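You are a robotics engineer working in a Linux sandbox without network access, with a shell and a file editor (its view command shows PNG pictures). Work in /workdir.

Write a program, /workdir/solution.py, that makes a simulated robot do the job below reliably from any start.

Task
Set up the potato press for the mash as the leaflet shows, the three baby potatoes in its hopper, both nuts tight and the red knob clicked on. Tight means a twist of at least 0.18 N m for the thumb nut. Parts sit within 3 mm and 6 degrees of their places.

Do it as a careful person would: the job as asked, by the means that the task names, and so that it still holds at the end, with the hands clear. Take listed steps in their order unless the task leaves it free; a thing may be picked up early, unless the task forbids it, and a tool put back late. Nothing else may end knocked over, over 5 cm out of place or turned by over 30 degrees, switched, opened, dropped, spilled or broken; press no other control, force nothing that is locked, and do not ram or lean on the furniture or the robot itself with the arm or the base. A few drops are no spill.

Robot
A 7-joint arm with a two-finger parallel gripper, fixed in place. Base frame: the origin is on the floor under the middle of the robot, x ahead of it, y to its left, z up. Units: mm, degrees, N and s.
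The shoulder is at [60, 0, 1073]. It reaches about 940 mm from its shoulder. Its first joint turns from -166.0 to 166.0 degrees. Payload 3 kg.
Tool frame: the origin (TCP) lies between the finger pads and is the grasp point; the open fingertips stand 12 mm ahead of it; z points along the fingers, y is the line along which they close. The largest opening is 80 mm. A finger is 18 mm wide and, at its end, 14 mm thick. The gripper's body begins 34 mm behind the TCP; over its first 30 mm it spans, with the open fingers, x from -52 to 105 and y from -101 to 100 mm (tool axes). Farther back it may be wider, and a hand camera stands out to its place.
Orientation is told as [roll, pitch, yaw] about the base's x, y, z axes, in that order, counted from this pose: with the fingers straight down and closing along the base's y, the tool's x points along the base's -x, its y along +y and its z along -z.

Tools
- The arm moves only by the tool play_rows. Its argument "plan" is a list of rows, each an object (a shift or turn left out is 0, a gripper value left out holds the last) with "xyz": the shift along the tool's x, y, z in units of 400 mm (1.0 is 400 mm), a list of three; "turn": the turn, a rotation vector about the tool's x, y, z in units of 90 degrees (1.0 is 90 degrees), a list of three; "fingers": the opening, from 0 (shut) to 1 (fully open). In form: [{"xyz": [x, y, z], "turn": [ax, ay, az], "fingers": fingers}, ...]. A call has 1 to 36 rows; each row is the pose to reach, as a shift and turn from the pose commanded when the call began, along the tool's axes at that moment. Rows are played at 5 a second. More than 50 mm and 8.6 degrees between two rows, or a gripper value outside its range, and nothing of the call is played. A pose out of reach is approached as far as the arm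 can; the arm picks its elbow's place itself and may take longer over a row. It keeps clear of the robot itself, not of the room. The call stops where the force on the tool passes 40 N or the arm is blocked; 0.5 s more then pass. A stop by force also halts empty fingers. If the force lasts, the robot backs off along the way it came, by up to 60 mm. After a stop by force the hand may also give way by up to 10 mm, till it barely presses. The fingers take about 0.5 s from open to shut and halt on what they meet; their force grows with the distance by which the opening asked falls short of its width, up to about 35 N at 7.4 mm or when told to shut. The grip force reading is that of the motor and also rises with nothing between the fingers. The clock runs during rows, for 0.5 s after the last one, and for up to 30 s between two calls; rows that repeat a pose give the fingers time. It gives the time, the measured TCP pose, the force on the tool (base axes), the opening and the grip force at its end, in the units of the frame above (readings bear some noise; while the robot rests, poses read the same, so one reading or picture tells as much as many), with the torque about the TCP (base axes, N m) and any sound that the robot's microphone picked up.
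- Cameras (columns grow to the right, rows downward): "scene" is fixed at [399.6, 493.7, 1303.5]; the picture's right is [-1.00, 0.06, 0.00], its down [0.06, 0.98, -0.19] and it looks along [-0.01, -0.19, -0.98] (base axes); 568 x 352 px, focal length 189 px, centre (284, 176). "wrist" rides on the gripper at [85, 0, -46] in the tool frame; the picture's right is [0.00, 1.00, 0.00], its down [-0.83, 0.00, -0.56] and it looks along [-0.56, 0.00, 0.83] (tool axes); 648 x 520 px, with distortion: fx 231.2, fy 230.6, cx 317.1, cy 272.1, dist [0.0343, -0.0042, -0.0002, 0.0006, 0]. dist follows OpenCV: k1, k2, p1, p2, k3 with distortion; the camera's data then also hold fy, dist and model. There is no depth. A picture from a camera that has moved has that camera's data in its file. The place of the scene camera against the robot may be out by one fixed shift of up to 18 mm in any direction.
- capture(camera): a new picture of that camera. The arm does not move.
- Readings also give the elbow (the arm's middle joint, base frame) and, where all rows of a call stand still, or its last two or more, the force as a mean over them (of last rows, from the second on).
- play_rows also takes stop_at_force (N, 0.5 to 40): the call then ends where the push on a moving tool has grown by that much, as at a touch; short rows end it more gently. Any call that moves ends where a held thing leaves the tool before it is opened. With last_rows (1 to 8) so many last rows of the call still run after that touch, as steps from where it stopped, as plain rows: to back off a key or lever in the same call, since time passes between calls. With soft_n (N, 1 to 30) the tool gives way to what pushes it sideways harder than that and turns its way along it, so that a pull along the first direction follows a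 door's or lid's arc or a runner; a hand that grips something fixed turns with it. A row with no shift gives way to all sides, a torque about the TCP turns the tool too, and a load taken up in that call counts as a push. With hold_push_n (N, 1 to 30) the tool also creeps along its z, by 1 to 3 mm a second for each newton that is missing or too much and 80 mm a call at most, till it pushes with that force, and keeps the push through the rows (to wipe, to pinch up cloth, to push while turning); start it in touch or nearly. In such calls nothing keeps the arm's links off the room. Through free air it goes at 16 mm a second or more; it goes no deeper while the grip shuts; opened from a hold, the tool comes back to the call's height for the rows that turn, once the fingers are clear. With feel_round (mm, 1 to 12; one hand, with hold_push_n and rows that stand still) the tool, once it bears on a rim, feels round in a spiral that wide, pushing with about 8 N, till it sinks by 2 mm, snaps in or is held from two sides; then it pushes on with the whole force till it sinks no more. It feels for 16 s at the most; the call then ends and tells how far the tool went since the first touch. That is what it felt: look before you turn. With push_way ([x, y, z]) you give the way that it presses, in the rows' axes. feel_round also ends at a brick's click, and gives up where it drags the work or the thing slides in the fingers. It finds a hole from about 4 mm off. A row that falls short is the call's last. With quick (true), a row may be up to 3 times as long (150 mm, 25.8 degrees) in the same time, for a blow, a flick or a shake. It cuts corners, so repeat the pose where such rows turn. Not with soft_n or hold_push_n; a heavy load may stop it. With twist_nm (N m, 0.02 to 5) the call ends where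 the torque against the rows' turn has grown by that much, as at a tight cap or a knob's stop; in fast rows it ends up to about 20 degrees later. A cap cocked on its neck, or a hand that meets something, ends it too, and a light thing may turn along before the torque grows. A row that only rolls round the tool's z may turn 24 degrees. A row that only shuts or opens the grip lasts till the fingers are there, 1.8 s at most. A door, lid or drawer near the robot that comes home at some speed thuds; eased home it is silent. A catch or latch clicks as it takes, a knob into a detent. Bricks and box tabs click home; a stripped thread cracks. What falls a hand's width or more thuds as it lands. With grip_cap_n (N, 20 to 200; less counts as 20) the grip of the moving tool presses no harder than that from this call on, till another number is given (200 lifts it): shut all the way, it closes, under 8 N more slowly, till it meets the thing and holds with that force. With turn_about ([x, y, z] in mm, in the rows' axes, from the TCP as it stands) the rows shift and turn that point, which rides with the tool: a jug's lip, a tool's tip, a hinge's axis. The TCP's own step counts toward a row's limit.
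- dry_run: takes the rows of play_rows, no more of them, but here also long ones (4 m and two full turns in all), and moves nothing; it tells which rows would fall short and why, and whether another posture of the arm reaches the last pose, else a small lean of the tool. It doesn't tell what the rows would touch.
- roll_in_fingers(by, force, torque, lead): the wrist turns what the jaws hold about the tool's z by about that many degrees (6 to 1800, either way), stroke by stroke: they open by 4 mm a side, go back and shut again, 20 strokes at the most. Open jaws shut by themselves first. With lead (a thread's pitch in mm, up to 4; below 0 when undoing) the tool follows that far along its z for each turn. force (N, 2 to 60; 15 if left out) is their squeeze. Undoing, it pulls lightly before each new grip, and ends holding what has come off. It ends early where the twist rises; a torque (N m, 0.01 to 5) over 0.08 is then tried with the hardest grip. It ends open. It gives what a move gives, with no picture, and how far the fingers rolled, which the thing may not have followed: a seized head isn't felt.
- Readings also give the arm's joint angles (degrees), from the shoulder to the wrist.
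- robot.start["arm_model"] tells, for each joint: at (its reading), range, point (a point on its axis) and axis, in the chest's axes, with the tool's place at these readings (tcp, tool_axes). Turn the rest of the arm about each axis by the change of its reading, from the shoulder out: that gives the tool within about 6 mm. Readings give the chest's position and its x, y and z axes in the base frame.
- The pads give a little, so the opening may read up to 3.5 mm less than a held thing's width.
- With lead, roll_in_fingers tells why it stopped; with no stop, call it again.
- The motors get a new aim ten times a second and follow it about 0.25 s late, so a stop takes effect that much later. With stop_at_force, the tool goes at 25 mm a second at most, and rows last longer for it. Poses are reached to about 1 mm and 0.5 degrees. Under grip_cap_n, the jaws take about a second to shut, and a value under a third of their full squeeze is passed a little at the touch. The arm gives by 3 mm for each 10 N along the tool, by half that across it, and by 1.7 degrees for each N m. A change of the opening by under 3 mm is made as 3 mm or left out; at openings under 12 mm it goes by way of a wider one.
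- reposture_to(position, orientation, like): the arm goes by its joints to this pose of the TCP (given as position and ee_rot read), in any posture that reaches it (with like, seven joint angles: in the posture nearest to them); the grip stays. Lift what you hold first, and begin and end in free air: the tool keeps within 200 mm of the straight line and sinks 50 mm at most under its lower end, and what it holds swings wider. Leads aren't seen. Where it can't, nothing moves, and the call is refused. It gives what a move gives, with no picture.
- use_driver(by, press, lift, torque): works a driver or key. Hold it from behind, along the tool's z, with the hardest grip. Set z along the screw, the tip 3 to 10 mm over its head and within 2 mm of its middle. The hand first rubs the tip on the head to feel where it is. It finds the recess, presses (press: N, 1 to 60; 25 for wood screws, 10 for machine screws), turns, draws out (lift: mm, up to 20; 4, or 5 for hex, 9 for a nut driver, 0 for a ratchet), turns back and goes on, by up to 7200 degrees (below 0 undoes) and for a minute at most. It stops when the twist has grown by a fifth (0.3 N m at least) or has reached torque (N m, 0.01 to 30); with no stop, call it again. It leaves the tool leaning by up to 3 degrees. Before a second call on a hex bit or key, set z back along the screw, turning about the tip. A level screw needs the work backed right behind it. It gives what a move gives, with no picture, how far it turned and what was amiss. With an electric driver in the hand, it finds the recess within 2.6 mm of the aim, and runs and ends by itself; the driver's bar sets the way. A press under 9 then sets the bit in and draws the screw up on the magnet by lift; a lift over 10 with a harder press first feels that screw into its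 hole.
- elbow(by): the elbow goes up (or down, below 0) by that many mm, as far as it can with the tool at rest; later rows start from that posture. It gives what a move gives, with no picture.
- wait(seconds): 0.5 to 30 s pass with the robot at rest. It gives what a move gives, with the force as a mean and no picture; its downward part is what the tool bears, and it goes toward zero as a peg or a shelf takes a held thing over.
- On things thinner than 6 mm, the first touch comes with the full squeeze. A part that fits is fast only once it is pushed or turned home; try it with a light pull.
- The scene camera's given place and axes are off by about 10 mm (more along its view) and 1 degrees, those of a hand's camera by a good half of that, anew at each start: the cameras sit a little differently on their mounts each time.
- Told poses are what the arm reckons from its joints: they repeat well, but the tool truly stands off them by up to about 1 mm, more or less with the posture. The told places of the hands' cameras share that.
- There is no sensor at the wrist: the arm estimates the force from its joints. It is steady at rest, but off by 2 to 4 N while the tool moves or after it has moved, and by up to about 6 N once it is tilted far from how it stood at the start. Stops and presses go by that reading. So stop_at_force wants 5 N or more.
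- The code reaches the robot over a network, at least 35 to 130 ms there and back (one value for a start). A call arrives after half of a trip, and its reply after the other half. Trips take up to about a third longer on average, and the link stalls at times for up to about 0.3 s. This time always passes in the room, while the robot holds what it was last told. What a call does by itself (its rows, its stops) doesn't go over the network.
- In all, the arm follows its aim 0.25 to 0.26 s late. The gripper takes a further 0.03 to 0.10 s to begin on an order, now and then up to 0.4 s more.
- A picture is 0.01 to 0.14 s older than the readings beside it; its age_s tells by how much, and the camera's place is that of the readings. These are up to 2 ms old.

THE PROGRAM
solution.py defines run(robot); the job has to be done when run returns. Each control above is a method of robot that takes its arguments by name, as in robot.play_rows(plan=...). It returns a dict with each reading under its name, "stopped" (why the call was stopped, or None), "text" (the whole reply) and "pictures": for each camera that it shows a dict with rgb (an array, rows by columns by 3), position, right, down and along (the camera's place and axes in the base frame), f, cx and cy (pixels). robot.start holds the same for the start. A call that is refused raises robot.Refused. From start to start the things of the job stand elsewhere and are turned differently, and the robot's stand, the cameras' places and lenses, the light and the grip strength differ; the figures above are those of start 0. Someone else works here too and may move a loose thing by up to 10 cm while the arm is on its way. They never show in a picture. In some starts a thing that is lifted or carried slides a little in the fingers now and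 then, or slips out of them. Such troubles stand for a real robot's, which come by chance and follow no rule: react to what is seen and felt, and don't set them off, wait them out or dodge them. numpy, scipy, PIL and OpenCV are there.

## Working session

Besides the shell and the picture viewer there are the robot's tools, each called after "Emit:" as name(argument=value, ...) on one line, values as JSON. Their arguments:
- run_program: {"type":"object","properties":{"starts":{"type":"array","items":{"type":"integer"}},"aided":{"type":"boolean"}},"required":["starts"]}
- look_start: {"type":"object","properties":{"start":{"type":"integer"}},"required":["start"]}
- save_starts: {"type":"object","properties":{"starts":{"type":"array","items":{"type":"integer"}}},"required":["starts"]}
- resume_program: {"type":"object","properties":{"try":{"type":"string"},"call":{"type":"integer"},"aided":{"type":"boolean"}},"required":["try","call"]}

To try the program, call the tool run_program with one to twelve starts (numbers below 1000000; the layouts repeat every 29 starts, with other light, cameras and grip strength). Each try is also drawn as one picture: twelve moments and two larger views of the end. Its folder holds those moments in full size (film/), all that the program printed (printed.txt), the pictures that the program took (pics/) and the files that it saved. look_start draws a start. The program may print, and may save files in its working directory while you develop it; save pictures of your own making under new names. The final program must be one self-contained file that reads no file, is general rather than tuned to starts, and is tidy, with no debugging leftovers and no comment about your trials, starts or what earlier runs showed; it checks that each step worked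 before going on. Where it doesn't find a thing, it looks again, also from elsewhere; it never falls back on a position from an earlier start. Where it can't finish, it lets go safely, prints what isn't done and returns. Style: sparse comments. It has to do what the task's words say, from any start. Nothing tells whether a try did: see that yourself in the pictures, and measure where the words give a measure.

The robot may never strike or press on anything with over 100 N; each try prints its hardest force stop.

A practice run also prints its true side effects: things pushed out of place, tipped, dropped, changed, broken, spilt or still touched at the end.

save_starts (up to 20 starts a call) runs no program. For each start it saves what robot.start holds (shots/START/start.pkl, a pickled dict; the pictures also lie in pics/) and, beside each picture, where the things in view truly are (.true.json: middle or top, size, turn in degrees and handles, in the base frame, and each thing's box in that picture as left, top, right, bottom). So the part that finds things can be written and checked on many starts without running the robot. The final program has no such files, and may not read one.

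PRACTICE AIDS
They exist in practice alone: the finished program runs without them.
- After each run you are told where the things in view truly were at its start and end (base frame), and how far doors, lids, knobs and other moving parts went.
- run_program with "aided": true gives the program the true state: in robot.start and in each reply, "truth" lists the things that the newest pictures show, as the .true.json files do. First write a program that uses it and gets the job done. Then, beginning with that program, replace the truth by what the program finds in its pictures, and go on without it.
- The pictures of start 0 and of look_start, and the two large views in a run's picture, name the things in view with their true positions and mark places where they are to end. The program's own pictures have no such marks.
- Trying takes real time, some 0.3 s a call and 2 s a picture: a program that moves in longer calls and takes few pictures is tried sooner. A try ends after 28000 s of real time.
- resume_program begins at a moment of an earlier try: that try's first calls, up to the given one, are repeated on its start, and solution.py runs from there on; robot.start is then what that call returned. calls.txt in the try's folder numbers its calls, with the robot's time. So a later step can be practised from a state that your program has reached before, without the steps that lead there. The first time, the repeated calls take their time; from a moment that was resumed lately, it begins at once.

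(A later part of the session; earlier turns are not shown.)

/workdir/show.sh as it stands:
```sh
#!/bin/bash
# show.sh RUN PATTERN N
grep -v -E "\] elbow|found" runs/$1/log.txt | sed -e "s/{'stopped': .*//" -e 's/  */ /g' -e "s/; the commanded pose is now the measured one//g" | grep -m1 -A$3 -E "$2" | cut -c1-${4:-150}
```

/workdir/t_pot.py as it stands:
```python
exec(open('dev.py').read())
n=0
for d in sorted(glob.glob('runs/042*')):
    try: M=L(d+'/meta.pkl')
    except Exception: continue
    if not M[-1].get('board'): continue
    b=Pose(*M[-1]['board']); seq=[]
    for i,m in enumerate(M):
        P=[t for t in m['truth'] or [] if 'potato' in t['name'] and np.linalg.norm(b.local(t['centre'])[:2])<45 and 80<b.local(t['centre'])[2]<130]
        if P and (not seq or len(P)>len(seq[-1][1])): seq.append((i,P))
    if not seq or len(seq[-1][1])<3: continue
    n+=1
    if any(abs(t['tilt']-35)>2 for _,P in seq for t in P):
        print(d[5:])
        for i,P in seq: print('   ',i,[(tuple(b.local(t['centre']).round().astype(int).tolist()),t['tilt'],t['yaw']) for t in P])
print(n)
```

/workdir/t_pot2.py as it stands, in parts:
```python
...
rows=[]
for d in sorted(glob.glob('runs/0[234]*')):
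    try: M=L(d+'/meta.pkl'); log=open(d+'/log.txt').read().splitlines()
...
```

Emit:
run_program(starts=[223,233,234,239,246,247,248,249,250,251,252,253], aided=true)

```text
start 223: the program ran to its end; ended at 1109 s after 496 calls; force stops 0; side effects: none; picture: runs/042_start223/film.png
truly, at the start (base frame, mm): catch bowl middle [237.0, 740.0, 815.0], turned -59.0 degrees; black spacer middle [499.0, 218.0, 820.0], turned -40.0 degrees; black spacer middle [452.0, 231.0, 820.0], turned 52.0 degrees; hopper cradle middle [663.0, 289.0, 797.0], turned -45.0 degrees; steel hopper middle [370.0, 575.0, 829.0], turned -45.0 degrees; ricing disc middle [119.0, 585.0, 804.0], turned -55.0 degrees; boiled baby potato middle [201.0, 492.0, 806.0], turned -47.0 degrees; boiled baby potato middle [285.0, 499.0, 806.0], turned 23.0 degrees; boiled baby potato middle [282.0, 436.0, 806.0], turned 92.0 degrees; plunger middle [727.0, 140.0, 838.0], turned -45.0 degrees; cross bar middle [580.0, 220.0, 798.0], turned -45.0 degrees; guide bush middle [728.0, 0.0, 790.0], turned -166.0 degrees; thumb nut middle [612.0, 92.0, 799.0], turned -45.0 degrees; thumb nut middle [655.0, 50.0, 799.0], turned -45.0 degrees; palm knob middle [800.0, 84.0, 793.0], turned 47.0 degrees; press stand middle [458.0, 388.0, 881.0], turned -45.0 degrees
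truly, at the end (base frame, mm): catch bowl middle [459.0, 389.0, 829.0], turned -91.0 degrees; black spacer middle [511.0, 333.0, 834.0], turned 13.0 degrees; black spacer middle [404.0, 442.0, 834.0], turned 67.0 degrees; hopper cradle middle [458.0, 388.0, 867.0], turned -45.0 degrees; steel hopper middle [458.0, 387.0, 901.0], turned -48.0 degrees; plunger middle [458.0, 388.0, 956.0], turned -19.0 degrees; cross bar middle [458.0, 388.0, 955.0], turned -45.0 degrees; guide bush middle [458.0, 388.0, 960.0], turned -164.0 degrees; thumb nut middle [512.0, 334.0, 968.0], turned -24.0 degrees; thumb nut middle [404.0, 441.0, 968.0], turned 21.0 degrees; palm knob middle [458.0, 388.0, 1005.0], turned 23.0 degrees; press stand middle [458.0, 388.0, 881.0], turned -45.0 degrees; long pastry board middle [458.0, 388.0, 786.0], turned -45.0 degrees; measuring jug middle [728.0, 468.0, 833.0], turned -20.0 degrees; press leaflet middle [525.0, 748.0, 913.0], turned -42.0 degrees

start 233: the program ran to its end; ended at 1115 s after 487 calls; force stops 0; side effects: none; picture: runs/042_start233/film.png
truly, at the start (base frame, mm): catch bowl middle [224.0, 711.0, 815.0], turned -118.0 degrees; black spacer middle [451.0, 263.0, 820.0], turned 128.0 degrees; black spacer middle [438.0, 205.0, 820.0], turned -96.0 degrees; hopper cradle middle [663.0, 288.0, 797.0], turned -45.0 degrees; steel hopper middle [370.0, 575.0, 829.0], turned -45.0 degrees; ricing disc middle [97.0, 593.0, 804.0], turned -161.0 degrees; boiled baby potato middle [201.0, 491.0, 806.0], turned -47.0 degrees; boiled baby potato middle [286.0, 499.0, 806.0], turned 23.0 degrees; boiled baby potato middle [282.0, 436.0, 806.0], turned 92.0 degrees; plunger middle [827.0, 82.0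, 826.0], turned -51.0 degrees; cross bar middle [581.0, 220.0, 798.0], turned -45.0 degrees; guide bush middle [568.0, 136.0, 801.0], turned -45.0 degrees; thumb nut middle [612.0, 92.0, 799.0], turned -45.0 degrees; thumb nut middle [711.0, -16.0, 787.0], turned 38.0 degrees; palm knob middle [795.0, 209.0, 805.0], turned -45.0 degrees; press stand middle [458.0, 387.0, 881.0], turned -45.0 degrees
truly, at the end (base frame, mm): catch bowl middle [459.0, 387.0, 829.0], turned -142.0 degrees; black spacer middle [512.0, 334.0, 834.0], turned 139.0 degrees; hopper cradle middle [459.0, 388.0, 867.0], turned -45.0 degrees; steel hopper middle [459.0, 388.0, 901.0], turned -50.0 degrees; plunger middle [459.0, 388.0, 956.0], turned -16.0 degrees; cross bar middle [458.0, 388.0, 955.0], turned -45.0 degrees; guide bush middle [459.0, 388.0, 960.0], turned -46.0 degrees; thumb nut middle [404.0, 441.0, 968.0], turned 25.0 degrees; thumb nut middle [512.0, 334.0, 968.0], turned 101.0 degrees; palm knob middle [459.0, 388.0, 1005.0], turned 0.0 degrees; press stand middle [458.0, 388.0, 881.0], turned -45.0 degrees; long pastry board middle [458.0, 388.0, 786.0], turned -45.0 degrees; measuring jug middle [728.0, 468.0, 833.0], turned -20.0 degrees

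start 234: the program ran to its end; ended at 1270 s after 683 calls; force stops 1, the hardest at 40 N; side effects: none; picture: runs/042_start234/film.png
truly, at the start (base frame, mm): catch bowl middle [798.0, 503.0, 815.0], turned 93.0 degrees; black spacer middle [613.0, -62.0, 820.0], turned -22.0 degrees; black spacer middle [608.0, -3.0, 820.0], turned 35.0 degrees; hopper cradle middle [823.0, -115.0, 797.0], turned -90.0 degrees; steel hopper middle [818.0, 295.0, 829.0], turned -90.0 degrees; ricing disc middle [643.0, 517.0, 804.0], turned 35.0 degrees; boiled baby potato middle [640.0, 355.0, 806.0], turned -92.0 degrees; boiled baby potato middle [705.0, 301.0, 806.0], turned -22.0 degrees; boiled baby potato middle [657.0, 259.0, 806.0], turned 47.0 degrees; plunger middle [763.0, -265.0, 838.0], turned -90.0 degrees; cross bar middle [716.0, -105.0, 798.0], turned -90.0 degrees; guide bush middle [648.0, -155.0, 801.0], turned -90.0 degrees; thumb nut middle [648.0, -218.0, 799.0], turned -90.0 degrees; thumb nut middle [624.0, -329.0, 792.0], turned 107.0 degrees; palm knob middle [776.0, -377.0, 793.0], turned -12.0 degrees
truly, at the end (base frame, mm): catch bowl middle [748.0, 100.0, 829.0], turned 69.0 degrees; black spacer middle [748.0, 24.0, 834.0], turned -12.0 degrees; hopper cradle middle [749.0, 100.0, 867.0], turned -90.0 degrees; steel hopper middle [749.0, 100.0, 901.0], turned -120.0 degrees; plunger middle [749.0, 99.0, 956.0], turned -59.0 degrees; cross bar middle [748.0, 100.0, 955.0], turned -90.0 degrees; thumb nut middle [693.0, -201.0, 799.0], turned 8.0 degrees; palm knob middle [776.0, -377.0, 793.0], turned -12.0 degrees; press stand middle [748.0, 100.0, 881.0], turned -90.0 degrees; long pastry board middle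 [748.0, 100.0, 786.0], turned -90.0 degrees; measuring jug middle [996.0, -34.0, 833.0], turned -65.0 degrees; butter wrapper middle [1030.0, -261.0, 811.0], its own corners [[1018.0, -240.0, 810.0], [1009.0, -273.0, 811.0], [1041.0, -282.0, 811.0], [1050.0, -249.0, 810.0]], 100% lying open; small glass bowl middle [1033.0, -169.0, 801.0], turned -90.0 degrees; small glass bowl middle [1031.0, -259.0, 801.0], turned -90.0 degrees; serving spoon middle [972.0, -432.0, 845.0], turned -134.0 degrees; potato piece middle [1057.0, -384.0, 814.0], turned -87.0 degrees
Stopped, as the nut is not held as planned. Not done: nut, knob

start 239: the program ran to its end; ended at 1102 s after 497 calls; force stops 0; side effects: none; picture: runs/042_start239/film.png
truly, at the start (base frame, mm): catch bowl middle [331.0, 748.0, 815.0], turned -45.0 degrees; black spacer middle [527.0, 291.0, 820.0], turned 62.0 degrees; black spacer middle [477.0, 334.0, 820.0], turned 130.0 degrees; hopper cradle middle [734.0, 359.0, 797.0], turned -45.0 degrees; steel hopper middle [441.0, 646.0, 829.0], turned -45.0 degrees; ricing disc middle [192.0, 695.0, 804.0], turned -25.0 degrees; boiled baby potato middle [272.0, 562.0, 806.0], turned -47.0 degrees; boiled baby potato middle [356.0, 569.0, 806.0], turned 23.0 degrees; boiled baby potato middle [352.0, 506.0, 806.0], turned 92.0 degrees; plunger middle [798.0, 211.0, 838.0], turned -45.0 degrees; cross bar middle [651.0, 291.0, 798.0], turned -45.0 degrees; guide bush middle [639.0, 207.0, 801.0], turned -45.0 degrees; thumb nut middle [745.0, 62.0, 787.0], turned 180.0 degrees; thumb nut middle [858.0, 145.0, 787.0], turned -161.0 degrees; palm knob middle [866.0, 279.0, 805.0], turned -45.0 degrees; press stand middle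 [529.0, 458.0, 881.0], turned -45.0 degrees
truly, at the end (base frame, mm): catch bowl middle [529.0, 458.0, 829.0], turned -59.0 degrees; black spacer middle [582.0, 403.0, 834.0], turned 68.0 degrees; black spacer middle [476.0, 511.0, 834.0], turned 142.0 degrees; hopper cradle middle [529.0, 457.0, 867.0], turned -46.0 degrees; steel hopper middle [529.0, 457.0, 901.0], turned -41.0 degrees; plunger middle [530.0, 458.0, 956.0], turned -21.0 degrees; cross bar middle [529.0, 457.0, 955.0], turned -45.0 degrees; guide bush middle [530.0, 458.0, 960.0], turned -20.0 degrees; thumb nut middle [476.0, 511.0, 968.0], turned 166.0 degrees; thumb nut middle [582.0, 403.0, 968.0], turned -48.0 degrees; palm knob middle [530.0, 458.0, 1005.0], turned -20.0 degrees; press stand middle [529.0, 457.0, 881.0], turned -45.0 degrees; long pastry board middle [529.0, 458.0, 786.0], turned -45.0 degrees; measuring jug middle [799.0, 539.0, 833.0], turned -20.0 degrees

start 246: the program ran to its end; ended at 1090 s after 471 calls; force stops 0; side effects: none; picture: runs/042_start246/film.png
truly, at the start (base frame, mm): catch bowl middle [198.0, 739.0, 815.0], turned -45.0 degrees; black spacer middle [415.0, 272.0, 820.0], turned -9.0 degrees; black spacer middle [568.0, 434.0, 820.0], turned 118.0 degrees; hopper cradle middle [628.0, 324.0, 797.0], turned -45.0 degrees; steel hopper middle [334.0, 610.0, 829.0], turned -45.0 degrees; ricing disc middle [83.0, 648.0, 804.0], turned -175.0 degrees; boiled baby potato middle [166.0, 527.0, 806.0], turned -47.0 degrees; boiled baby potato middle [250.0, 534.0, 806.0], turned 23.0 degrees; boiled baby potato middle [246.0, 471.0, 806.0], turned 92.0 degrees; plunger middle [691.0, 176.0, 838.0], turned -45.0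 degrees; cross bar middle [545.0, 255.0, 798.0], turned -45.0 degrees; guide bush middle [756.0, 83.0, 790.0], turned 68.0 degrees; thumb nut middle [638.0, 21.0, 787.0], turned 24.0 degrees; thumb nut middle [701.0, 55.0, 787.0], turned -88.0 degrees; palm knob middle [760.0, 244.0, 805.0], turned -45.0 degrees; press stand middle [423.0, 423.0, 881.0], turned -45.0 degrees
truly, at the end (base frame, mm): catch bowl middle [424.0, 424.0, 829.0], turned -81.0 degrees; black spacer middle [477.0, 369.0, 834.0], turned -5.0 degrees; hopper cradle middle [423.0, 422.0, 867.0], turned -46.0 degrees; steel hopper middle [424.0, 423.0, 901.0], turned -49.0 degrees; plunger middle [424.0, 423.0, 956.0], turned -10.0 degrees; cross bar middle [423.0, 423.0, 955.0], turned -45.0 degrees; guide bush middle [423.0, 423.0, 960.0], turned 109.0 degrees; thumb nut middle [369.0, 477.0, 968.0], turned -19.0 degrees; thumb nut middle [476.0, 369.0, 968.0], turned -84.0 degrees; palm knob middle [424.0, 423.0, 1005.0], turned 10.0 degrees; press stand middle [423.0, 423.0, 881.0], turned -45.0 degrees; long pastry board middle [423.0, 423.0, 786.0], turned -45.0 degrees; measuring jug middle [692.0, 504.0, 833.0], turned -20.0 degrees

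start 247: the program ran to its end; ended at 1174 s after 524 calls; force stops 0; side effects: none; picture: runs/042_start247/film.png
truly, at the start (base frame, mm): catch bowl middle [169.0, 773.0, 814.0], turned -34.0 degrees; black spacer middle [451.0, 253.0, 820.0], turned -45.0 degrees; black spacer middle [689.0, 47.0, 808.0], turned -3.0 degrees; hopper cradle middle [628.0, 324.0, 797.0], turned -45.0 degrees; steel hopper middle [334.0, 610.0, 829.0], turned -45.0 degrees; ricing disc middle [64.0, 652.0, 804.0], turned -152.0 degrees; boiled baby potato middle [166.0, 527.0, 806.0], turned -47.0 degrees; boiled baby potato middle [250.0, 534.0, 806.0], turned 23.0 degrees; boiled baby potato middle [246.0, 471.0, 806.0], turned 92.0 degrees; plunger middle [692.0, 175.0, 838.0], turned -45.0 degrees; cross bar middle [545.0, 255.0, 798.0], turned -45.0 degrees; guide bush middle [641.0, 8.0, 790.0], turned -94.0 degrees; thumb nut middle [390.0, 264.0, 799.0], turned -61.0 degrees; thumb nut middle [789.0, 154.0, 787.0], turned 67.0 degrees; palm knob middle [760.0, 244.0, 805.0], turned -45.0 degrees; press stand middle [423.0, 423.0, 881.0], turned -45.0 degrees
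truly, at the end (base frame, mm): catch bowl middle [425.0, 424.0, 829.0], turned -112.0 degrees; black spacer middle [478.0, 370.0, 834.0], turned 33.0 degrees; hopper cradle middle [425.0, 424.0, 867.0], turned -45.0 degrees; steel hopper middle [425.0, 425.0, 901.0], turned -51.0 degrees; plunger middle [425.0, 424.0, 956.0], turned -11.0 degrees; cross bar middle [424.0, 424.0, 955.0], turned -45.0 degrees; guide bush middle [425.0, 424.0, 960.0], turned 15.0 degrees; thumb nut middle [478.0, 370.0, 968.0], turned -15.0 degrees; thumb nut middle [370.0, 477.0, 968.0], turned 170.0 degrees; palm knob middle [425.0, 424.0, 1005.0], turned 11.0 degrees; press stand middle [424.0, 424.0, 881.0], turned -45.0 degrees; long pastry board middle [423.0, 423.0, 786.0], turned -45.0 degrees; measuring jug middle [692.0, 503.0, 833.0], turned -20.0 degrees; press leaflet middle [470.0, 785.0, 913.0], turned -44.0 degrees

start 248: the program ran to its end; ended at 1073 s after 473 calls; force stops 0; side effects: none; picture: runs/042_start248/film.png
truly, at the start (base frame, mm): catch bowl middle [270.0, 779.0, 815.0], turned -45.0 degrees; black spacer middle [555.0, 248.0, 820.0], turned 71.0 degrees; black spacer middle [731.0, 25.0, 808.0], turned -6.0 degrees; hopper cradle middle [699.0, 324.0, 797.0], turned -45.0 degrees; steel hopper middle [405.0, 610.0, 829.0], turned -45.0 degrees; ricing disc middle [182.0, 621.0, 804.0], turned -45.0 degrees; boiled baby potato middle [237.0, 527.0, 806.0], turned -47.0 degrees; boiled baby potato middle [321.0, 534.0, 806.0], turned 23.0 degrees; boiled baby potato middle [317.0, 471.0, 806.0], turned 92.0 degrees; plunger middle [762.0, 175.0, 838.0], turned -45.0 degrees; cross bar middle [616.0, 255.0, 798.0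], turned -45.0 degrees; guide bush middle [484.0, 270.0, 801.0], turned -39.0 degrees; thumb nut middle [690.0, 85.0, 799.0], turned -45.0 degrees; palm knob middle [831.0, 244.0, 805.0], turned -45.0 degrees; press stand middle [494.0, 423.0, 881.0], turned -45.0 degrees; long pastry board middle [494.0, 423.0, 786.0], turned -45.0 degrees
truly, at the end (base frame, mm): catch bowl middle [494.0, 423.0, 829.0], turned -71.0 degrees; black spacer middle [547.0, 369.0, 834.0], turned 86.0 degrees; black spacer middle [440.0, 476.0, 834.0], turned 38.0 degrees; hopper cradle middle [494.0, 423.0, 867.0], turned -45.0 degrees; steel hopper middle [494.0, 423.0, 901.0], turned -52.0 degrees; plunger middle [495.0, 423.0, 956.0], turned -26.0 degrees; cross bar middle [494.0, 423.0, 955.0], turned -45.0 degrees; guide bush middle [494.0, 423.0, 960.0], turned -45.0 degrees; thumb nut middle [547.0, 369.0, 968.0], turned 173.0 degrees; thumb nut middle [440.0, 477.0, 968.0], turned 25.0 degrees; palm knob middle [495.0, 423.0, 1005.0], turned -10.0 degrees; press stand middle [494.0, 423.0, 881.0], turned -45.0 degrees; long pastry board middle [494.0, 423.0, 786.0], turned -45.0 degrees; measuring jug middle [763.0, 503.0, 833.0], turned -20.0 degrees; press leaflet middle [529.0, 794.0, 913.0], turned -50.0 degrees

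start 249: the program ran to its end; ended at 1161 s after 522 calls; force stops 0; side effects: none; picture: runs/042_start249/film.png
truly, at the start (base frame, mm): catch bowl middle [331.0, 748.0, 815.0], turned -45.0 degrees; black spacer middle [471.0, 315.0, 820.0], turned -135.0 degrees; black spacer middle [513.0, 337.0, 820.0], turned 92.0 degrees; hopper cradle middle [734.0, 359.0, 797.0], turned -45.0 degrees; steel hopper middle [441.0, 646.0, 829.0], turned -45.0 degrees; ricing disc middle [154.0, 686.0, 803.0], turned -76.0 degrees; boiled baby potato middle [272.0, 562.0, 806.0], turned -47.0 degrees; boiled baby potato middle [356.0, 569.0, 806.0], turned 23.0 degrees; boiled baby potato middle [352.0, 506.0, 806.0], turned 92.0 degrees; plunger middle [798.0, 211.0, 838.0], turned -45.0 degrees; cross bar middle [651.0, 291.0, 798.0], turned -45.0 degrees; guide bush middle [639.0, 207.0, 801.0], turned -45.0 degrees; thumb nut middle [683.0, 163.0, 799.0], turned -45.0 degrees; thumb nut middle [737.0, 47.0, 787.0], turned 104.0 degrees; palm knob middle [818.0, 80.0, 793.0], turned -151.0 degrees; press stand middle [529.0, 458.0, 881.0], turned -45.0 degrees
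truly, at the end (base frame, mm): catch bowl middle [530.0, 459.0, 829.0], turned -67.0 degrees; black spacer middle [583.0, 404.0, 834.0], turned 105.0 degrees; hopper cradle middle [530.0, 458.0, 867.0], turned -45.0 degrees; steel hopper middle [530.0, 459.0, 901.0], turned -39.0 degrees; plunger middle [530.0, 458.0, 956.0], turned -20.0 degrees; cross bar middle [529.0, 458.0, 955.0], turned -45.0 degrees; guide bush middle [530.0, 458.0, 960.0], turned -45.0 degrees; thumb nut middle [583.0, 404.0, 968.0], turned 10.0 degrees; thumb nut middle [476.0, 512.0, 968.0], turned 124.0 degrees; palm knob middle [531.0, 458.0, 1005.0], turned -116.0 degrees; press stand middle [529.0, 458.0, 881.0], turned -45.0 degrees; long pastry board middle [529.0, 458.0, 786.0], turned -45.0 degrees; measuring jug middle [799.0, 539.0, 833.0], turned -20.0 degrees

start 250: the program ran to its end; ended at 1097 s after 485 calls; force stops 0; side effects: none; picture: runs/042_start250/film.png
truly, at the start (base frame, mm): catch bowl middle [238.0, 716.0, 815.0], turned -58.0 degrees; black spacer middle [438.0, 224.0, 820.0], turned -138.0 degrees; black spacer middle [525.0, 179.0, 820.0], turned -45.0 degrees; hopper cradle middle [663.0, 288.0, 797.0], turned -45.0 degrees; steel hopper middle [370.0, 575.0, 829.0], turned -45.0 degrees; ricing disc middle [146.0, 624.0, 804.0], turned -142.0 degrees; boiled baby potato middle [201.0, 491.0, 806.0], turned -47.0 degrees; boiled baby potato middle [286.0, 499.0, 806.0], turned 23.0 degrees; boiled baby potato middle [282.0, 436.0, 806.0], turned 92.0 degrees; plunger middle [727.0, 140.0, 838.0], turned -45.0 degrees; cross bar middle [581.0, 220.0, 798.0], turned -45.0 degrees; guide bush middle [692.0, -7.0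, 790.0], turned 117.0 degrees; thumb nut middle [612.0, 92.0, 799.0], turned -45.0 degrees; thumb nut middle [754.0, 25.0, 787.0], turned -7.0 degrees; palm knob middle [795.0, 209.0, 805.0], turned -45.0 degrees
truly, at the end (base frame, mm): catch bowl middle [458.0, 389.0, 829.0], turned -71.0 degrees; black spacer middle [404.0, 441.0, 834.0], turned -124.0 degrees; black spacer middle [511.0, 333.0, 834.0], turned -24.0 degrees; hopper cradle middle [458.0, 387.0, 867.0], turned -45.0 degrees; steel hopper middle [458.0, 388.0, 901.0], turned -51.0 degrees; plunger middle [459.0, 388.0, 956.0], turned -19.0 degrees; cross bar middle [458.0, 387.0, 955.0], turned 135.0 degrees; guide bush middle [458.0, 387.0, 960.0], turned 93.0 degrees; thumb nut middle [404.0, 441.0, 968.0], turned 20.0 degrees; thumb nut middle [511.0, 333.0, 968.0], turned 41.0 degrees; palm knob middle [459.0, 388.0, 1005.0], turned 0.0 degrees; press stand middle [458.0, 387.0, 881.0], turned -45.0 degrees; long pastry board middle [458.0, 387.0, 786.0], turned -45.0 degrees; measuring jug middle [728.0, 468.0, 833.0], turned -20.0 degrees; press leaflet middle [511.0, 723.0, 913.0], turned -44.0 degrees

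start 251: the program ran to its end; ended at 1182 s after 525 calls; force stops 0; side effects: none; picture: runs/042_start251/film.png
truly, at the start (base frame, mm): catch bowl middle [201.0, 768.0, 815.0], turned -75.0 degrees; black spacer middle [400.0, 300.0, 820.0], turned 52.0 degrees; black spacer middle [490.0, 214.0, 820.0], turned -45.0 degrees; hopper cradle middle [628.0, 324.0, 797.0], turned -45.0 degrees; steel hopper middle [334.0, 610.0, 829.0], turned -45.0 degrees; ricing disc middle [111.0, 621.0, 804.0], turned -45.0 degrees; boiled baby potato middle [166.0, 527.0, 806.0], turned -47.0 degrees; boiled baby potato middle [250.0, 534.0, 806.0], turned 23.0 degrees; boiled baby potato middle [246.0, 471.0, 806.0], turned 92.0 degrees; plunger middle [691.0, 176.0, 838.0], turned -45.0 degrees; cross bar middle [545.0, 255.0, 798.0], turned -45.0 degrees; guide bush middle [532.0, 172.0, 801.0], turned -45.0 degrees; thumb nut middle [750.0, 92.0, 787.0], turned 78.0 degrees; thumb nut middle [687.0, 48.0, 787.0], turned 140.0 degrees; palm knob middle [760.0, 244.0, 805.0], turned -45.0 degrees; press stand middle [423.0, 423.0, 881.0], turned -45.0 degrees
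truly, at the end (base frame, mm): catch bowl middle [423.0, 424.0, 829.0], turned -100.0 degrees; black spacer middle [369.0, 477.0, 834.0], turned 60.0 degrees; black spacer middle [476.0, 370.0, 834.0], turned -30.0 degrees; hopper cradle middle [423.0, 424.0, 867.0], turned 136.0 degrees; steel hopper middle [423.0, 424.0, 901.0], turned -50.0 degrees; plunger middle [423.0, 424.0, 956.0], turned -10.0 degrees; cross bar middle [423.0, 423.0, 955.0], turned -45.0 degrees; guide bush middle [423.0, 424.0, 960.0], turned 121.0 degrees; thumb nut middle [477.0, 370.0, 968.0], turned 122.0 degrees; thumb nut middle [369.0, 477.0, 968.0], turned 172.0 degrees; palm knob middle [423.0, 424.0, 1005.0], turned 15.0 degrees; press stand middle [423.0, 423.0, 881.0], turned -45.0 degrees; long pastry board middle [423.0, 423.0, 786.0], turned -45.0 degrees; measuring jug middle [692.0, 504.0, 833.0], turned -20.0 degrees

start 252: the program ran to its end; ended at 1066 s after 483 calls; force stops 0; side effects: none; picture: runs/042_start252/film.png
truly, at the start (base frame, mm): catch bowl middle [237.0, 740.0, 815.0], turned -59.0 degrees; black spacer middle [499.0, 218.0, 820.0], turned -40.0 degrees; black spacer middle [452.0, 231.0, 820.0], turned 52.0 degrees; hopper cradle middle [663.0, 289.0, 797.0], turned -45.0 degrees; steel hopper middle [370.0, 575.0, 829.0], turned -45.0 degrees; ricing disc middle [119.0, 585.0, 804.0], turned -55.0 degrees; boiled baby potato middle [201.0, 492.0, 806.0], turned -47.0 degrees; boiled baby potato middle [285.0, 499.0, 806.0], turned 23.0 degrees; boiled baby potato middle [282.0, 436.0, 806.0], turned 92.0 degrees; plunger middle [727.0, 140.0, 838.0], turned -45.0 degrees; cross bar middle [580.0, 220.0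, 798.0], turned -45.0 degrees; guide bush middle [728.0, 0.0, 790.0], turned -166.0 degrees; thumb nut middle [612.0, 92.0, 799.0], turned -45.0 degrees; thumb nut middle [655.0, 50.0, 799.0], turned -45.0 degrees; palm knob middle [800.0, 84.0, 793.0], turned 47.0 degrees; press stand middle [458.0, 388.0, 881.0], turned -45.0 degrees
truly, at the end (base frame, mm): catch bowl middle [459.0, 388.0, 829.0], turned -82.0 degrees; black spacer middle [512.0, 333.0, 834.0], turned 14.0 degrees; black spacer middle [404.0, 442.0, 834.0], turned 68.0 degrees; hopper cradle middle [458.0, 388.0, 867.0], turned -45.0 degrees; steel hopper middle [458.0, 388.0, 901.0], turned -50.0 degrees; plunger middle [459.0, 387.0, 956.0], turned -20.0 degrees; cross bar middle [458.0, 388.0, 955.0], turned 135.0 degrees; guide bush middle [459.0, 387.0, 960.0], turned -161.0 degrees; thumb nut middle [404.0, 441.0, 968.0], turned 15.0 degrees; thumb nut middle [512.0, 334.0, 968.0], turned 1.0 degrees; palm knob middle [459.0, 387.0, 1005.0], turned 22.0 degrees; press stand middle [458.0, 388.0, 881.0], turned -45.0 degrees; long pastry board middle [458.0, 388.0, 786.0], turned -45.0 degrees; measuring jug middle [728.0, 468.0, 833.0], turned -20.0 degrees; press leaflet middle [525.0, 748.0, 913.0], turned -42.0 degrees

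start 253: the program ran to its end; ended at 1156 s after 522 calls; force stops 0; side effects: none; picture: runs/042_start253/film.png
truly, at the start (base frame, mm): catch bowl middle [328.0, 740.0, 815.0], turned 142.0 degrees; black spacer middle [523.0, 313.0, 820.0], turned -1.0 degrees; black spacer middle [631.0, 246.0, 820.0], turned 157.0 degrees; hopper cradle middle [769.0, 324.0, 797.0], turned -45.0 degrees; steel hopper middle [476.0, 610.0, 829.0], turned -45.0 degrees; ricing disc middle [227.0, 634.0, 804.0], turned 7.0 degrees; boiled baby potato middle [307.0, 527.0, 806.0], turned -47.0 degrees; boiled baby potato middle [392.0, 534.0, 806.0], turned 23.0 degrees; boiled baby potato middle [388.0, 471.0, 806.0], turned 92.0 degrees; plunger middle [828.0, 28.0, 826.0], turned 52.0 degrees; cross bar middle [686.0, 256.0, 798.0], turned -45.0 degrees; guide bush middle [674.0, 172.0, 801.0], turned -45.0 degrees; thumb nut middle [584.0, 225.0, 799.0], turned 107.0 degrees; thumb nut middle [761.0, 85.0, 799.0], turned -45.0 degrees; palm knob middle [938.0, 128.0, 793.0], turned 131.0 degrees
truly, at the end (base frame, mm): catch bowl middle [566.0, 423.0, 829.0], turned 108.0 degrees; black spacer middle [618.0, 369.0, 834.0], turned -5.0 degrees; black spacer middle [510.0, 477.0, 834.0], turned -178.0 degrees; hopper cradle middle [564.0, 424.0, 867.0], turned 135.0 degrees; steel hopper middle [565.0, 423.0, 901.0], turned -49.0 degrees; plunger middle [566.0, 424.0, 956.0], turned 87.0 degrees; cross bar middle [564.0, 423.0, 955.0], turned -45.0 degrees; guide bush middle [565.0, 423.0, 960.0], turned -15.0 degrees; thumb nut middle [618.0, 369.0, 968.0], turned 141.0 degrees; thumb nut middle [511.0, 477.0, 968.0], turned 21.0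 degrees; palm knob middle [565.0, 424.0, 1005.0], turned -165.0 degrees; press stand middle [564.0, 423.0, 881.0], turned -45.0 degrees; long pastry board middle [564.0, 423.0, 786.0], turned -45.0 degrees; measuring jug middle [834.0, 504.0, 833.0], turned -20.0 degrees; press leaflet middle [614.0, 781.0, 913.0], turned -48.0 degrees
```

```bash
cd /workdir && sed -i 's/runs\/0\[234\]\*/runs\/042*/' t_pot.py && python3 t_pot.py; grep -E "found nut|FORCE" runs/042_start234/log.txt | sed 's/  */ /g' | cut -c1-220 | head; ./show.sh 042_start234 "===== bush" 75 170
```

```text
042_start248
    51 [((23, -11, 100), 35, 37.0)]
    53 [((23, -11, 100), 35, 37.0), ((-20, -10, 100), 35, 79.0)]
    55 [((-8, 26, 101), 54, 152.0), ((23, -11, 100), 35, 37.0), ((-20, -10, 100), 35, 79.0)]
042_start253
    55 [((7, 26, 99), 152, 120.0)]
    57 [((7, 26, 100), 153, 120.0), ((21, -12, 99), 35, 15.0)]
    59 [((-22, 2, 99), 35, -122.0), ((7, 26, 99), 152, 120.0), ((21, -12, 99), 35, 15.0)]
12
[13] found nut 69 1.3 [ 317.8 -100.1 6.9] 0.0 ERR [-0.7 -1.2 -0.6] t0
[13] found nut 35 1.3 [ 429.1 -124.1 -0.1] 53.3 ERR [-0.8 -0.9 -0.5] t54
[84] found nut 58 1.3 [ 477.6 -128.8 -5. ] 0.0 
[101] found nut 29 1.3 [344.3 -58.9 7.1] 0.0 ERR [-6.9 2.2 6.3] t90
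[107] found nut 29 1.3 [350. -69.3 7.1] 0.0 ERR [-1.5 -0. 6.3] t90
[109] FORCE STOP 950.7 [681.6, -246.7, 808.5] [0.3, 0.2, 20.2] [-14.9, 41.7, -7.4, 98.2, 7.6, 40.9, -46.5] [0.6, -1.8, 0.8] stopped in row 1: the force on the tool passed its limit at 40 N (the readings are from after th
[114] found nut 39 0.8 [353.6 -71.3 11.7] 92.6 ERR [-2.5 3.6 0.6] t90
[137] found nut 52 1.3 [318.5 -56.9 7. ] 0.0 ERR [ 0.1 -0.6 -0.7] t180
[154] found nut 24 0.8 [301.5 -62.3 14. ] 117.1 ERR [-3.5 -1.6 -1.7] t90
[66] ===== bush t 522.4
[66] pick [ 254.9 -100.1 9.3] lean 0.0 cost 0.1
[67] relook 80 [-0.6 0.1 0.2] ERR [-0.1 -1.2 -1.1] t0
[67] closed 28.9 35.7 [ 0. -0.1 0.6]
[68] gripped 35 9 ERR [ 0.4 -1.1 -0.1] t0
[69] in hand 44 [69] 44 [69] 47 [69] [-0.1 -0. 0.1] [ 0.1 -0.2 0. ] 28.9 [69] ERR [ 0.1 -1.4 0.3] t0
[69] down 0.2 
[69] down -0.3 
[70] in hand 44 [70] 41 [70] 39 [70] [0. 0. 0.3] [ 0.1 -0. -0. ] 28.9 [70] ERR [ 0.8 -0.9 0.7] t0
[71] seat 77 [-0. -0.2 0.1] 0.2 true [-0.3 -1.4 -0.6] t0
[71] ===== nut t 562.3
[72] follow 49 [-0.3 0.1 -0. ] 1.0 ERR [-0.7 -1.4 -0.9] t0
[72] pick [ 317.8 -100.1 6.9] lean 0.0 cost 0.0
[73] relook 69 [-0.5 -0. 0.1] ERR [-0.2 -1.2 -0.7] t0
[73] closed 25.5 36.2 [-0.5 -0.3 1.1]
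[74] gripped 60 19 ERR [ 0.4 -0.6 -0.7] t0
[75] in hand 30 [75] 36 [75] 34 [75] [ 0.2 -0.4 0.1] [ 0.2 0.2 -0. ] 25.5 [75] ERR [-0.6 -0.1 0.5] t0
[75] nut touch 176.8 [-1. -3. -1.4]
[75] felt [-0.3 -0.2 -2.1] stopped in row 5: it sank and bears again, or is held from two sides; 
[75] nut felt 174.7
[75] nut turned 173.8 25.5
[75] nut pulled [0. 0.1 0. ] [ 3.4 -3.7 -1.4]
[75] rolled 171.7 720.0 None 
[75] rolled 169.7 720.0 None 
[75] rolled 167.4 720.0 None 
[75] tighten 0 [34. 28. 18. 23. 16. 13. 20. 12. -2. -9. 6. 16. 28. 19. 38. 19. 25. 26. 47. 30.] 
[76] seat 67 [-1.4 -0. -0.2] 0.1 true [-0.8 -1.4 -0.7] t0
[76] ===== nut t 782.6
[77] follow 46 [-0.3 -0.2 -0. ] -1.2 ERR [-0.4 -1.4 -0.9] t0
[78] relook 78 [-0.2 -0.3 -0.4] ERR [-0.6 -0.6 -0.2] t52
[78] closed 25.8 35.9 [-0.1 -0. -0.8]
[79] gripped 50 ERR [-0.1 -0.8 -0.2] t53
[79] MISHAP stopped in row 6: the held thing left the tool at [ 431.2 -124. 61.1] 
[79] ===== nut t 799.5
[84] gone nut 0
[85] follow 47 [-0.1 -0.6 -0. ] 0.0 
[85] pick [ 477.6 -128.8 -5. ] lean 0.0 cost 0.0
[86] relook 52 [-2.8 -2. 0. ] 
[86] closed 25.5 35.6 [ 0.3 0. -0.8]
[87] gripped 44 51 ERR [-0.2 -0.9 -0.7] t180
[87] MISHAP the nut is not held as planned at [ 479.6 -131.8 4.8] 
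[87] ===== nut t 831.4
[93] follow 47 [-0.3 -0.5 -0. ] -0.4 ERR [-0.1 -1.4 -0.9] t0
[94] relook 70 [-0.1 -0.8 -1.3] ERR [-0.6 -0.5 0.6] t180
[94] closed 25.8 35.8 [ 0.1 -0.3 -0.4]
[95] gripped 65 ERR [-0.7 0. 0.6] t180
[95] parking nut [337.7 -66.4 16.1] 105.0 lean 30.1
[96] in hand 58 [96] 60 [96] 59 [96] [-0.4 0.6 -0.8] [-0.3 -0.3 -0.1] 25.8 [96] ERR [ 0.9 -1.1 -0.1] t108
[96] down 0.8 
[101] gone nut 19
[101] pick [344.3 -58.9 7.1] lean 0.0 cost 0.0
[102] relook 17 [ 0.7 -0. -0. ] ERR [-7.6 2.3 6.3] t90
[102] closed 13.3 36.1 [-0.2 0. -0.5]
[102] MISHAP the fingers missed the nut at [344.3 -58. 16.5] 
[102] ===== nut t 920.2
[107] gone nut 10
[108] follow 46 [ 0. -0.4 0. ] -0.1 ERR [-0.1 -1.1 -0.9] t0
[108] pick [350. -69.3 7.1] lean 0.0 cost 0.0
[109] relook 22 [ 2.6 1.2 -0. ] ERR [-4.1 -1.2 6.3] t90
[109] FORCE STOP 950.7 [681.6, -246.7, 808.5] [0.3, 0.2, 20.2] [-14.9, 41.7, -7.4, 98.2, 7.6, 40.9, -46.5] [0.6, -1.8, 0.8] stopped in row 1: the force on the tool passed
[109] closed 13.9 36.0 [0.2 1.3 0.4]
[109] MISHAP the fingers missed the nut at [347.7 -67.4 15.6] 
[109] ===== nut t 951.6
[114] gone nut 10
[115] follow 46 [-0.4 -0.6 0. ] 0.4 ERR [ 0. -1.5 -0.9] t0
[116] relook 51 [-0. 0.4 1.4] ERR [-2.5 3.2 -0.8] t90
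[116] closed 25.2 35.9 [ 0.6 -0.4 -0.6]
[117] gripped 4 ERR [ 1.6 5. -0.7] t90
[117] MISHAP the nut is not held as planned at [351.2 -72.5 26.3] 
[117] ===== nut t 992.1
[123] follow 47 [-0.1 -0.5 0. ] 0.4 ERR [-0. -1.2 -0.9] t0
[124] relook 51 [-0. 0.1 0.9] ERR [-1.7 2.7 -1.1] t90
[124] closed 25.8 36.1 [0.7 0.1 0.3]
[125] gripped 67 ERR [-2.2 2.6 -1. ] t90
[125] parking nut [318.1 -58.5 4.7] 20.0 lean 45.2
[126] in hand 69 [126] 72 [126] 79 [126] [-0.3 -0.5 -0.3] [ 0.2 0.1 -0. ] 25.8 [126] ERR [ 3. -0.5 -0.7] t161
```

```bash
cd /workdir && awk '/^\[126\] in hand/{f=1} f' runs/042_start234/log.txt | sed -e 's/  */ /g' | cut -c1-170; cat src/f_find.py | sed -n 1,90p; sed -n 120,156p src/f_find.py
```

```text
[126] in hand 69 [126] 72 [126] 79 [126] [-0.3 -0.5 -0.3] [ 0.2 0.1 -0. ] 25.8 [126] ERR [ 3. -0.5 -0.7] t161
[126] down 0.2 
[127] elbow [-22.8, 26.3, -0.1, 80.9, 0.1, 72.8, -23.2]
[132] relook 27 [-0.1 -0. -0.3] ERR [ 0.5 0.8 -6. ] t180
[132] closed 13.6 35.9 [ 0.4 -0.6 -1.9]
[132] MISHAP the fingers missed the nut at [322.1 -59.9 22.9] {'stopped': None, 'mean force': [0.81, -0.45, 2.4], 'moment': [0.16, 0.07, 0.0], 'opening': 13.6, 'grip_forc
[132] ===== nut t 1081.6
[137] gone nut 23
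[137] found nut 52 1.3 [318.5 -56.9 7. ] 0.0 ERR [ 0.1 -0.6 -0.7] t180
[138] follow 47 [-0.2 -0.1 0. ] -0.1 ERR [-0.4 -1.3 -0.9] t0
[138] pick [318.5 -56.9 7. ] lean 0.0 cost 0.0
[139] relook 50 [-1.5 -0.6 0. ] ERR [ 1.6 0. -0.7] t180
[139] closed 25.5 35.4 [ 0.5 0.6 -0.1]
[140] gripped 38 41 ERR [-0.6 -1.4 -0.7] t180
[140] MISHAP the nut is not held as planned at [318.8 -59.1 16.1] {'stopped': None, 'mean force': [0.75, -1.48, 0.17], 'moment': [0.33, 0.08, -0.02], 'opening': 25.5, 'gr
[140] ===== nut t 1112.5
[146] follow 49 [-0.3 -0.4 0. ] 0.7 ERR [-0.2 -1.4 -0.9] t0
[147] relook 67 [-0.1 0. -0.2] ERR [-0.7 -0.6 -0.1] t180
[147] closed 25.8 35.8 [-0. -0.1 -1.2]
[148] gripped 61 ERR [-0.7 -0.9 -0.1] t180
[148] parking nut [298.8 -66.7 16.3] 105.0 lean 29.9
[149] in hand 61 [149] 61 [149] 62 [149] [0.1 0.5 0.1] [-0.2 0.2 -0.1] 25.8 [149] ERR [ 0.6 -0.9 0.3] t107
[149] down 0.0 
[150] elbow [-22.7, 26.4, -0.3, 80.9, 0.5, 72.8, -23.0]
[154] gone nut 24
[154] found nut 24 0.8 [301.5 -62.3 14. ] 117.1 ERR [-3.5 -1.6 -1.7] t90
[155] relook 17 [ 0.1 -0.6 -1. ] ERR [-3.6 -1. -0.7] t90
[155] closed 26.2 36.2 [ 0.3 0.2 -0.4]
[156] gripped 44 ERR [-0.8 -1.3 -0.8] t90
[156] parking nut [305.1 -58.1 6.2] 50.0 lean 40.0
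[156] elbow [-17.1, 50.7, 0.4, 65.7, -3.2, 91.0, -179.9]
[157] in hand 18 [157] 20 [157] 24 [157] [0.3 0.3 0.6] [-0.1 0.1 0. ] 26.2 [157] ERR [-0.2 0.5 0.3] t24
[157] down 0.2 
[157] elbow [-27.0, 46.7, -0.4, 48.9, 28.4, 113.5, 47.8]
[163] relook 33 [ 0.2 -0.6 -1.7] ERR [-1.5 -0.4 -1. ] t0
[163] closed 25.5 36.6 [-0.1 0.4 -0. ]
[164] gripped 0 ERR [-0.1 0.3 -1. ] t0
[164] MISHAP the nut is not held as planned at [301.8 -55.9 15.7] {'stopped': None, 'mean force': [-0.41, 1.11, -0.67], 'moment': [0.01, -0.18, 0.01], 'opening': 25.5, 'g
# ---------------------------------------------------------------- finding things

def match(shape, pose, views, others=(), shifts=np.zeros((1, 3)), most=240):
    """How well edges and colour bear out the pose, for each shift of it: from about 0 to 1."""
    edges, colour, total = np.zeros(len(shifts)), np.zeros(len(shifts)), 0.0
    for view in views:
        if view.camera.local(pose(shape.middle))[2] < 30:
            continue
        outline = Outline(shape, pose, view, others, most)
        if len(outline.points) > 5 and len(outline.surface) > 2:
            points, _, normal, _ = outline.placed(pose)
            weight = outline.share / np.linalg.norm(pose(shape.middle) - view.camera.t)
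            edginess = view.edginess(view.project(points + shifts[:, None]), normal)
            edges += weight * edginess @ outline.weight / outline.weight.sum()
            colour += weight * view.likeness(view.project(pose(outline.surface) + shifts[:, None]), shape.colour).mean(1)
            total += weight
    return np.maximum(edges, 0) * colour / (total + 1e-4) ** 2


def ground(board, points):
    u, v, _ = np.moveaxis(board.local(points), -1, 0)
    return board.t[2] - BOARD_THICK * ((abs(u) > BOARD_HALF[0]) | (abs(v) > BOARD_HALF[1]))


def resting(board, shape, R, middles):
    """Origins of the shape when it is lowered onto the board or the table with its middle over these points."""
    points = (shape.points - shape.middle) @ R.T
    points = points[points[:, 2] < points[:, 2].min() + BOARD_THICK]
    points = points[np.random.default_rng(0).permutation(len(points))[:60]]
    middles = middles * [1, 1, 0]
    lift = (ground(board, middles[:, None] + points) - points[:, 2]).max(1)
    return middles + lift[:, None] * Z - R @ shape.middle


def standing(board, shape, place):
    """The attitudes in which a part may stand near a place: upright, or askew over the board's edge."""
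    if not shape.round:
        return [turn(Z, yaw) for yaw in range(0, 180, int(np.clip(500 / shape.radius, 5, 30)))]
    place, attitudes = board.local(place), [np.eye(3)]
    for k in (0, 1):
        if abs(abs(place[k]) - BOARD_HALF[k]) < shape.radius + 35:
            hinge = np.cross(Z, board.R[:, k] * np.sign(place[k]))
            attitudes += [turn(hinge, tilt) for tilt in ((12, 20) if shape.radius > 30 else (15, 30, 50))]
    return attitudes


def fallen(shape):
    """The attitudes in which a round part lies when it has fallen over."""
    if not shape.round:
        return []
    profile = np.c_[np.hypot(*shape.points[:, :2].T), shape.points[:, 2] - shape.cloud[:, 2].mean()].round(1)
    hull = ConvexHull(np.vstack([profile, profile * [-1, 1]]))
    attitudes = []
    for ends, (out, up, _) in zip(hull.points[hull.simplices], hull.equations):
        tilt, along = np.degrees(np.arctan2(out, -up)), ends @ [up, -out]
        if along.prod() < 0 and np.ptp(along) > 6 and abs(tilt) > 175 and not shape.reversible:
            attitudes.append(turn(X, 180))
        elif along.prod() < 0 and np.ptp(along) > 6 and 30 < tilt < 175:
            attitudes += [turn(Z, yaw) @ turn(X, tilt) for yaw in range(0, 360, 15)]
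    return attitudes


def nearest_views(views, place):
    return sorted(views, key=lambda view: np.linalg.norm(view.camera.t - place))[:4]


def search(shape, views, board, spots, others=(), attitudes=None, tries=6):
    """Poses (with their match, best first) at which a part seems to rest, in the 60 mm squares round the spots."""
    step = 3 if shape.radius < 50 else 5
    square = np.mgrid[-30:30:step, -30:30:step, 0:1].reshape(3, -1).T @ board.R.T
    rough = []
    for spot in spots:
        near = nearest_views(views, spot)
        probes = spot + square + Z * min(shape.height / 2, 8)
        if np.mean([view.likeness(view.project(probes), shape.colour) for view in near], axis=0).max() < 0.45:
            continue
        for R in standing(board, shape, spot) if attitudes is None else attitudes:
            origins = resting(board, shape, R, spot + square)
            middle = origins.mean(0)
            score = match(shape, Pose(middle, R), near, shifts=origins - middle, most=90)
            rough.append((score.max(), Pose(origins[score.argmax()], R), near))
    found = []
    for _, pose, near in sorted(rough, key=lambda entry: -entry[0]):
        known = any(other is shape and np.linalg.norm(pose(shape.middle) - where(shape.middle)) < 15 for other, where in others)
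        tried = any(np.linalg.norm(pose.t - other.t) < 9 and angle(pose.axis, other.axis) < 9 for _, other in found)
        if len(found) < tries and not known and not tried:
            pose = settle(shape, pose, near, board, others)
            found.append((match(shape, pose, near, others)[0], pose))
    return sorted(found, key=lambda entry: -entry[0])



def search_widely(shape, views, board, spots, others):
    """As `search`, but also for a part that has fallen over or come to lie on something."""
    found = search(shape, views, board, spots, others)
    tilts, steps = np.arange(-24, 25, 6), np.arange(-12, 13, 3)
    perched = [find_near(shape, level(pose), nearest_views(views, pose.t), np.eye(3), shape.middle,
                         lattice(steps, steps, np.arange(3, 25, 3)), lattice(tilts, tilts, [0]), [5] * 6, others)
               for _, pose in found[:3]]
    found += [(0.85 * score, pose) for score, pose in perched + search(shape, views, board, spots, others, fallen(shape))]
    return sorted(found, key=lambda entry: -entry[0])


def find_plunger(start, middle, views, others):
    """The plunger's match and pose in the hopper: the best fit from its rod alone, from small tilts and from large ones."""
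    shape, heights, steps = SHAPES['plunger'], np.arange(-6, 20, 2), np.arange(-8, 9, 2)
    upright, end, slack = Pose([*middle[:2], start.t[2]]), Z * shape.height, [2, 2, 4, 3, 3, 0.01]
    _, rod = find_near(ROD, upright, views, np.eye(3), end, lattice(steps, steps, heights), np.zeros((1, 3)), slack, others)
    lean = swing(Z, np.r_[(rod(end) - middle)[:2], shape.height])
    pose = refine(shape, Pose(rod(end) - lean @ end, lean), views, slack, others)
    score = match(shape, pose, views, others)[0]
    for reach in (8, 40):
        if score < 1.4 * LEAST_MATCH['plunger']:
            tilts = np.arange(-reach, reach + 1, 4)
            better, other = find_near(shape, level(start), views, np.eye(3), np.zeros(3), lattice([0], [0], heights),
                                      lattice(tilts, tilts, [0]), slack, others)
            if better > 1.08 * score:
                score, pose = better, other
    return score, pose


def green_patch(view):
    """The middle of a green area as large as the stand's plate, if the view shows one within reach."""
    grid = np.moveaxis(np.mgrid[-400:1000:8, -900:1000:8, BOARD_LEVEL + PLATE_TOP:BOARD_LEVEL + PLATE_TOP + 1], 0, -1)[:, :, 0]
    green = view.likeness(view.project(grid), 'green') * view.shows(grid.reshape(-1, 3)).reshape(grid.shape[:2])
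    share = cv2.GaussianBlur(green, (0, 0), 5)
    return grid.reshape(-1, 3)[share.argmax()] if share.max() > 0.6 else None
```

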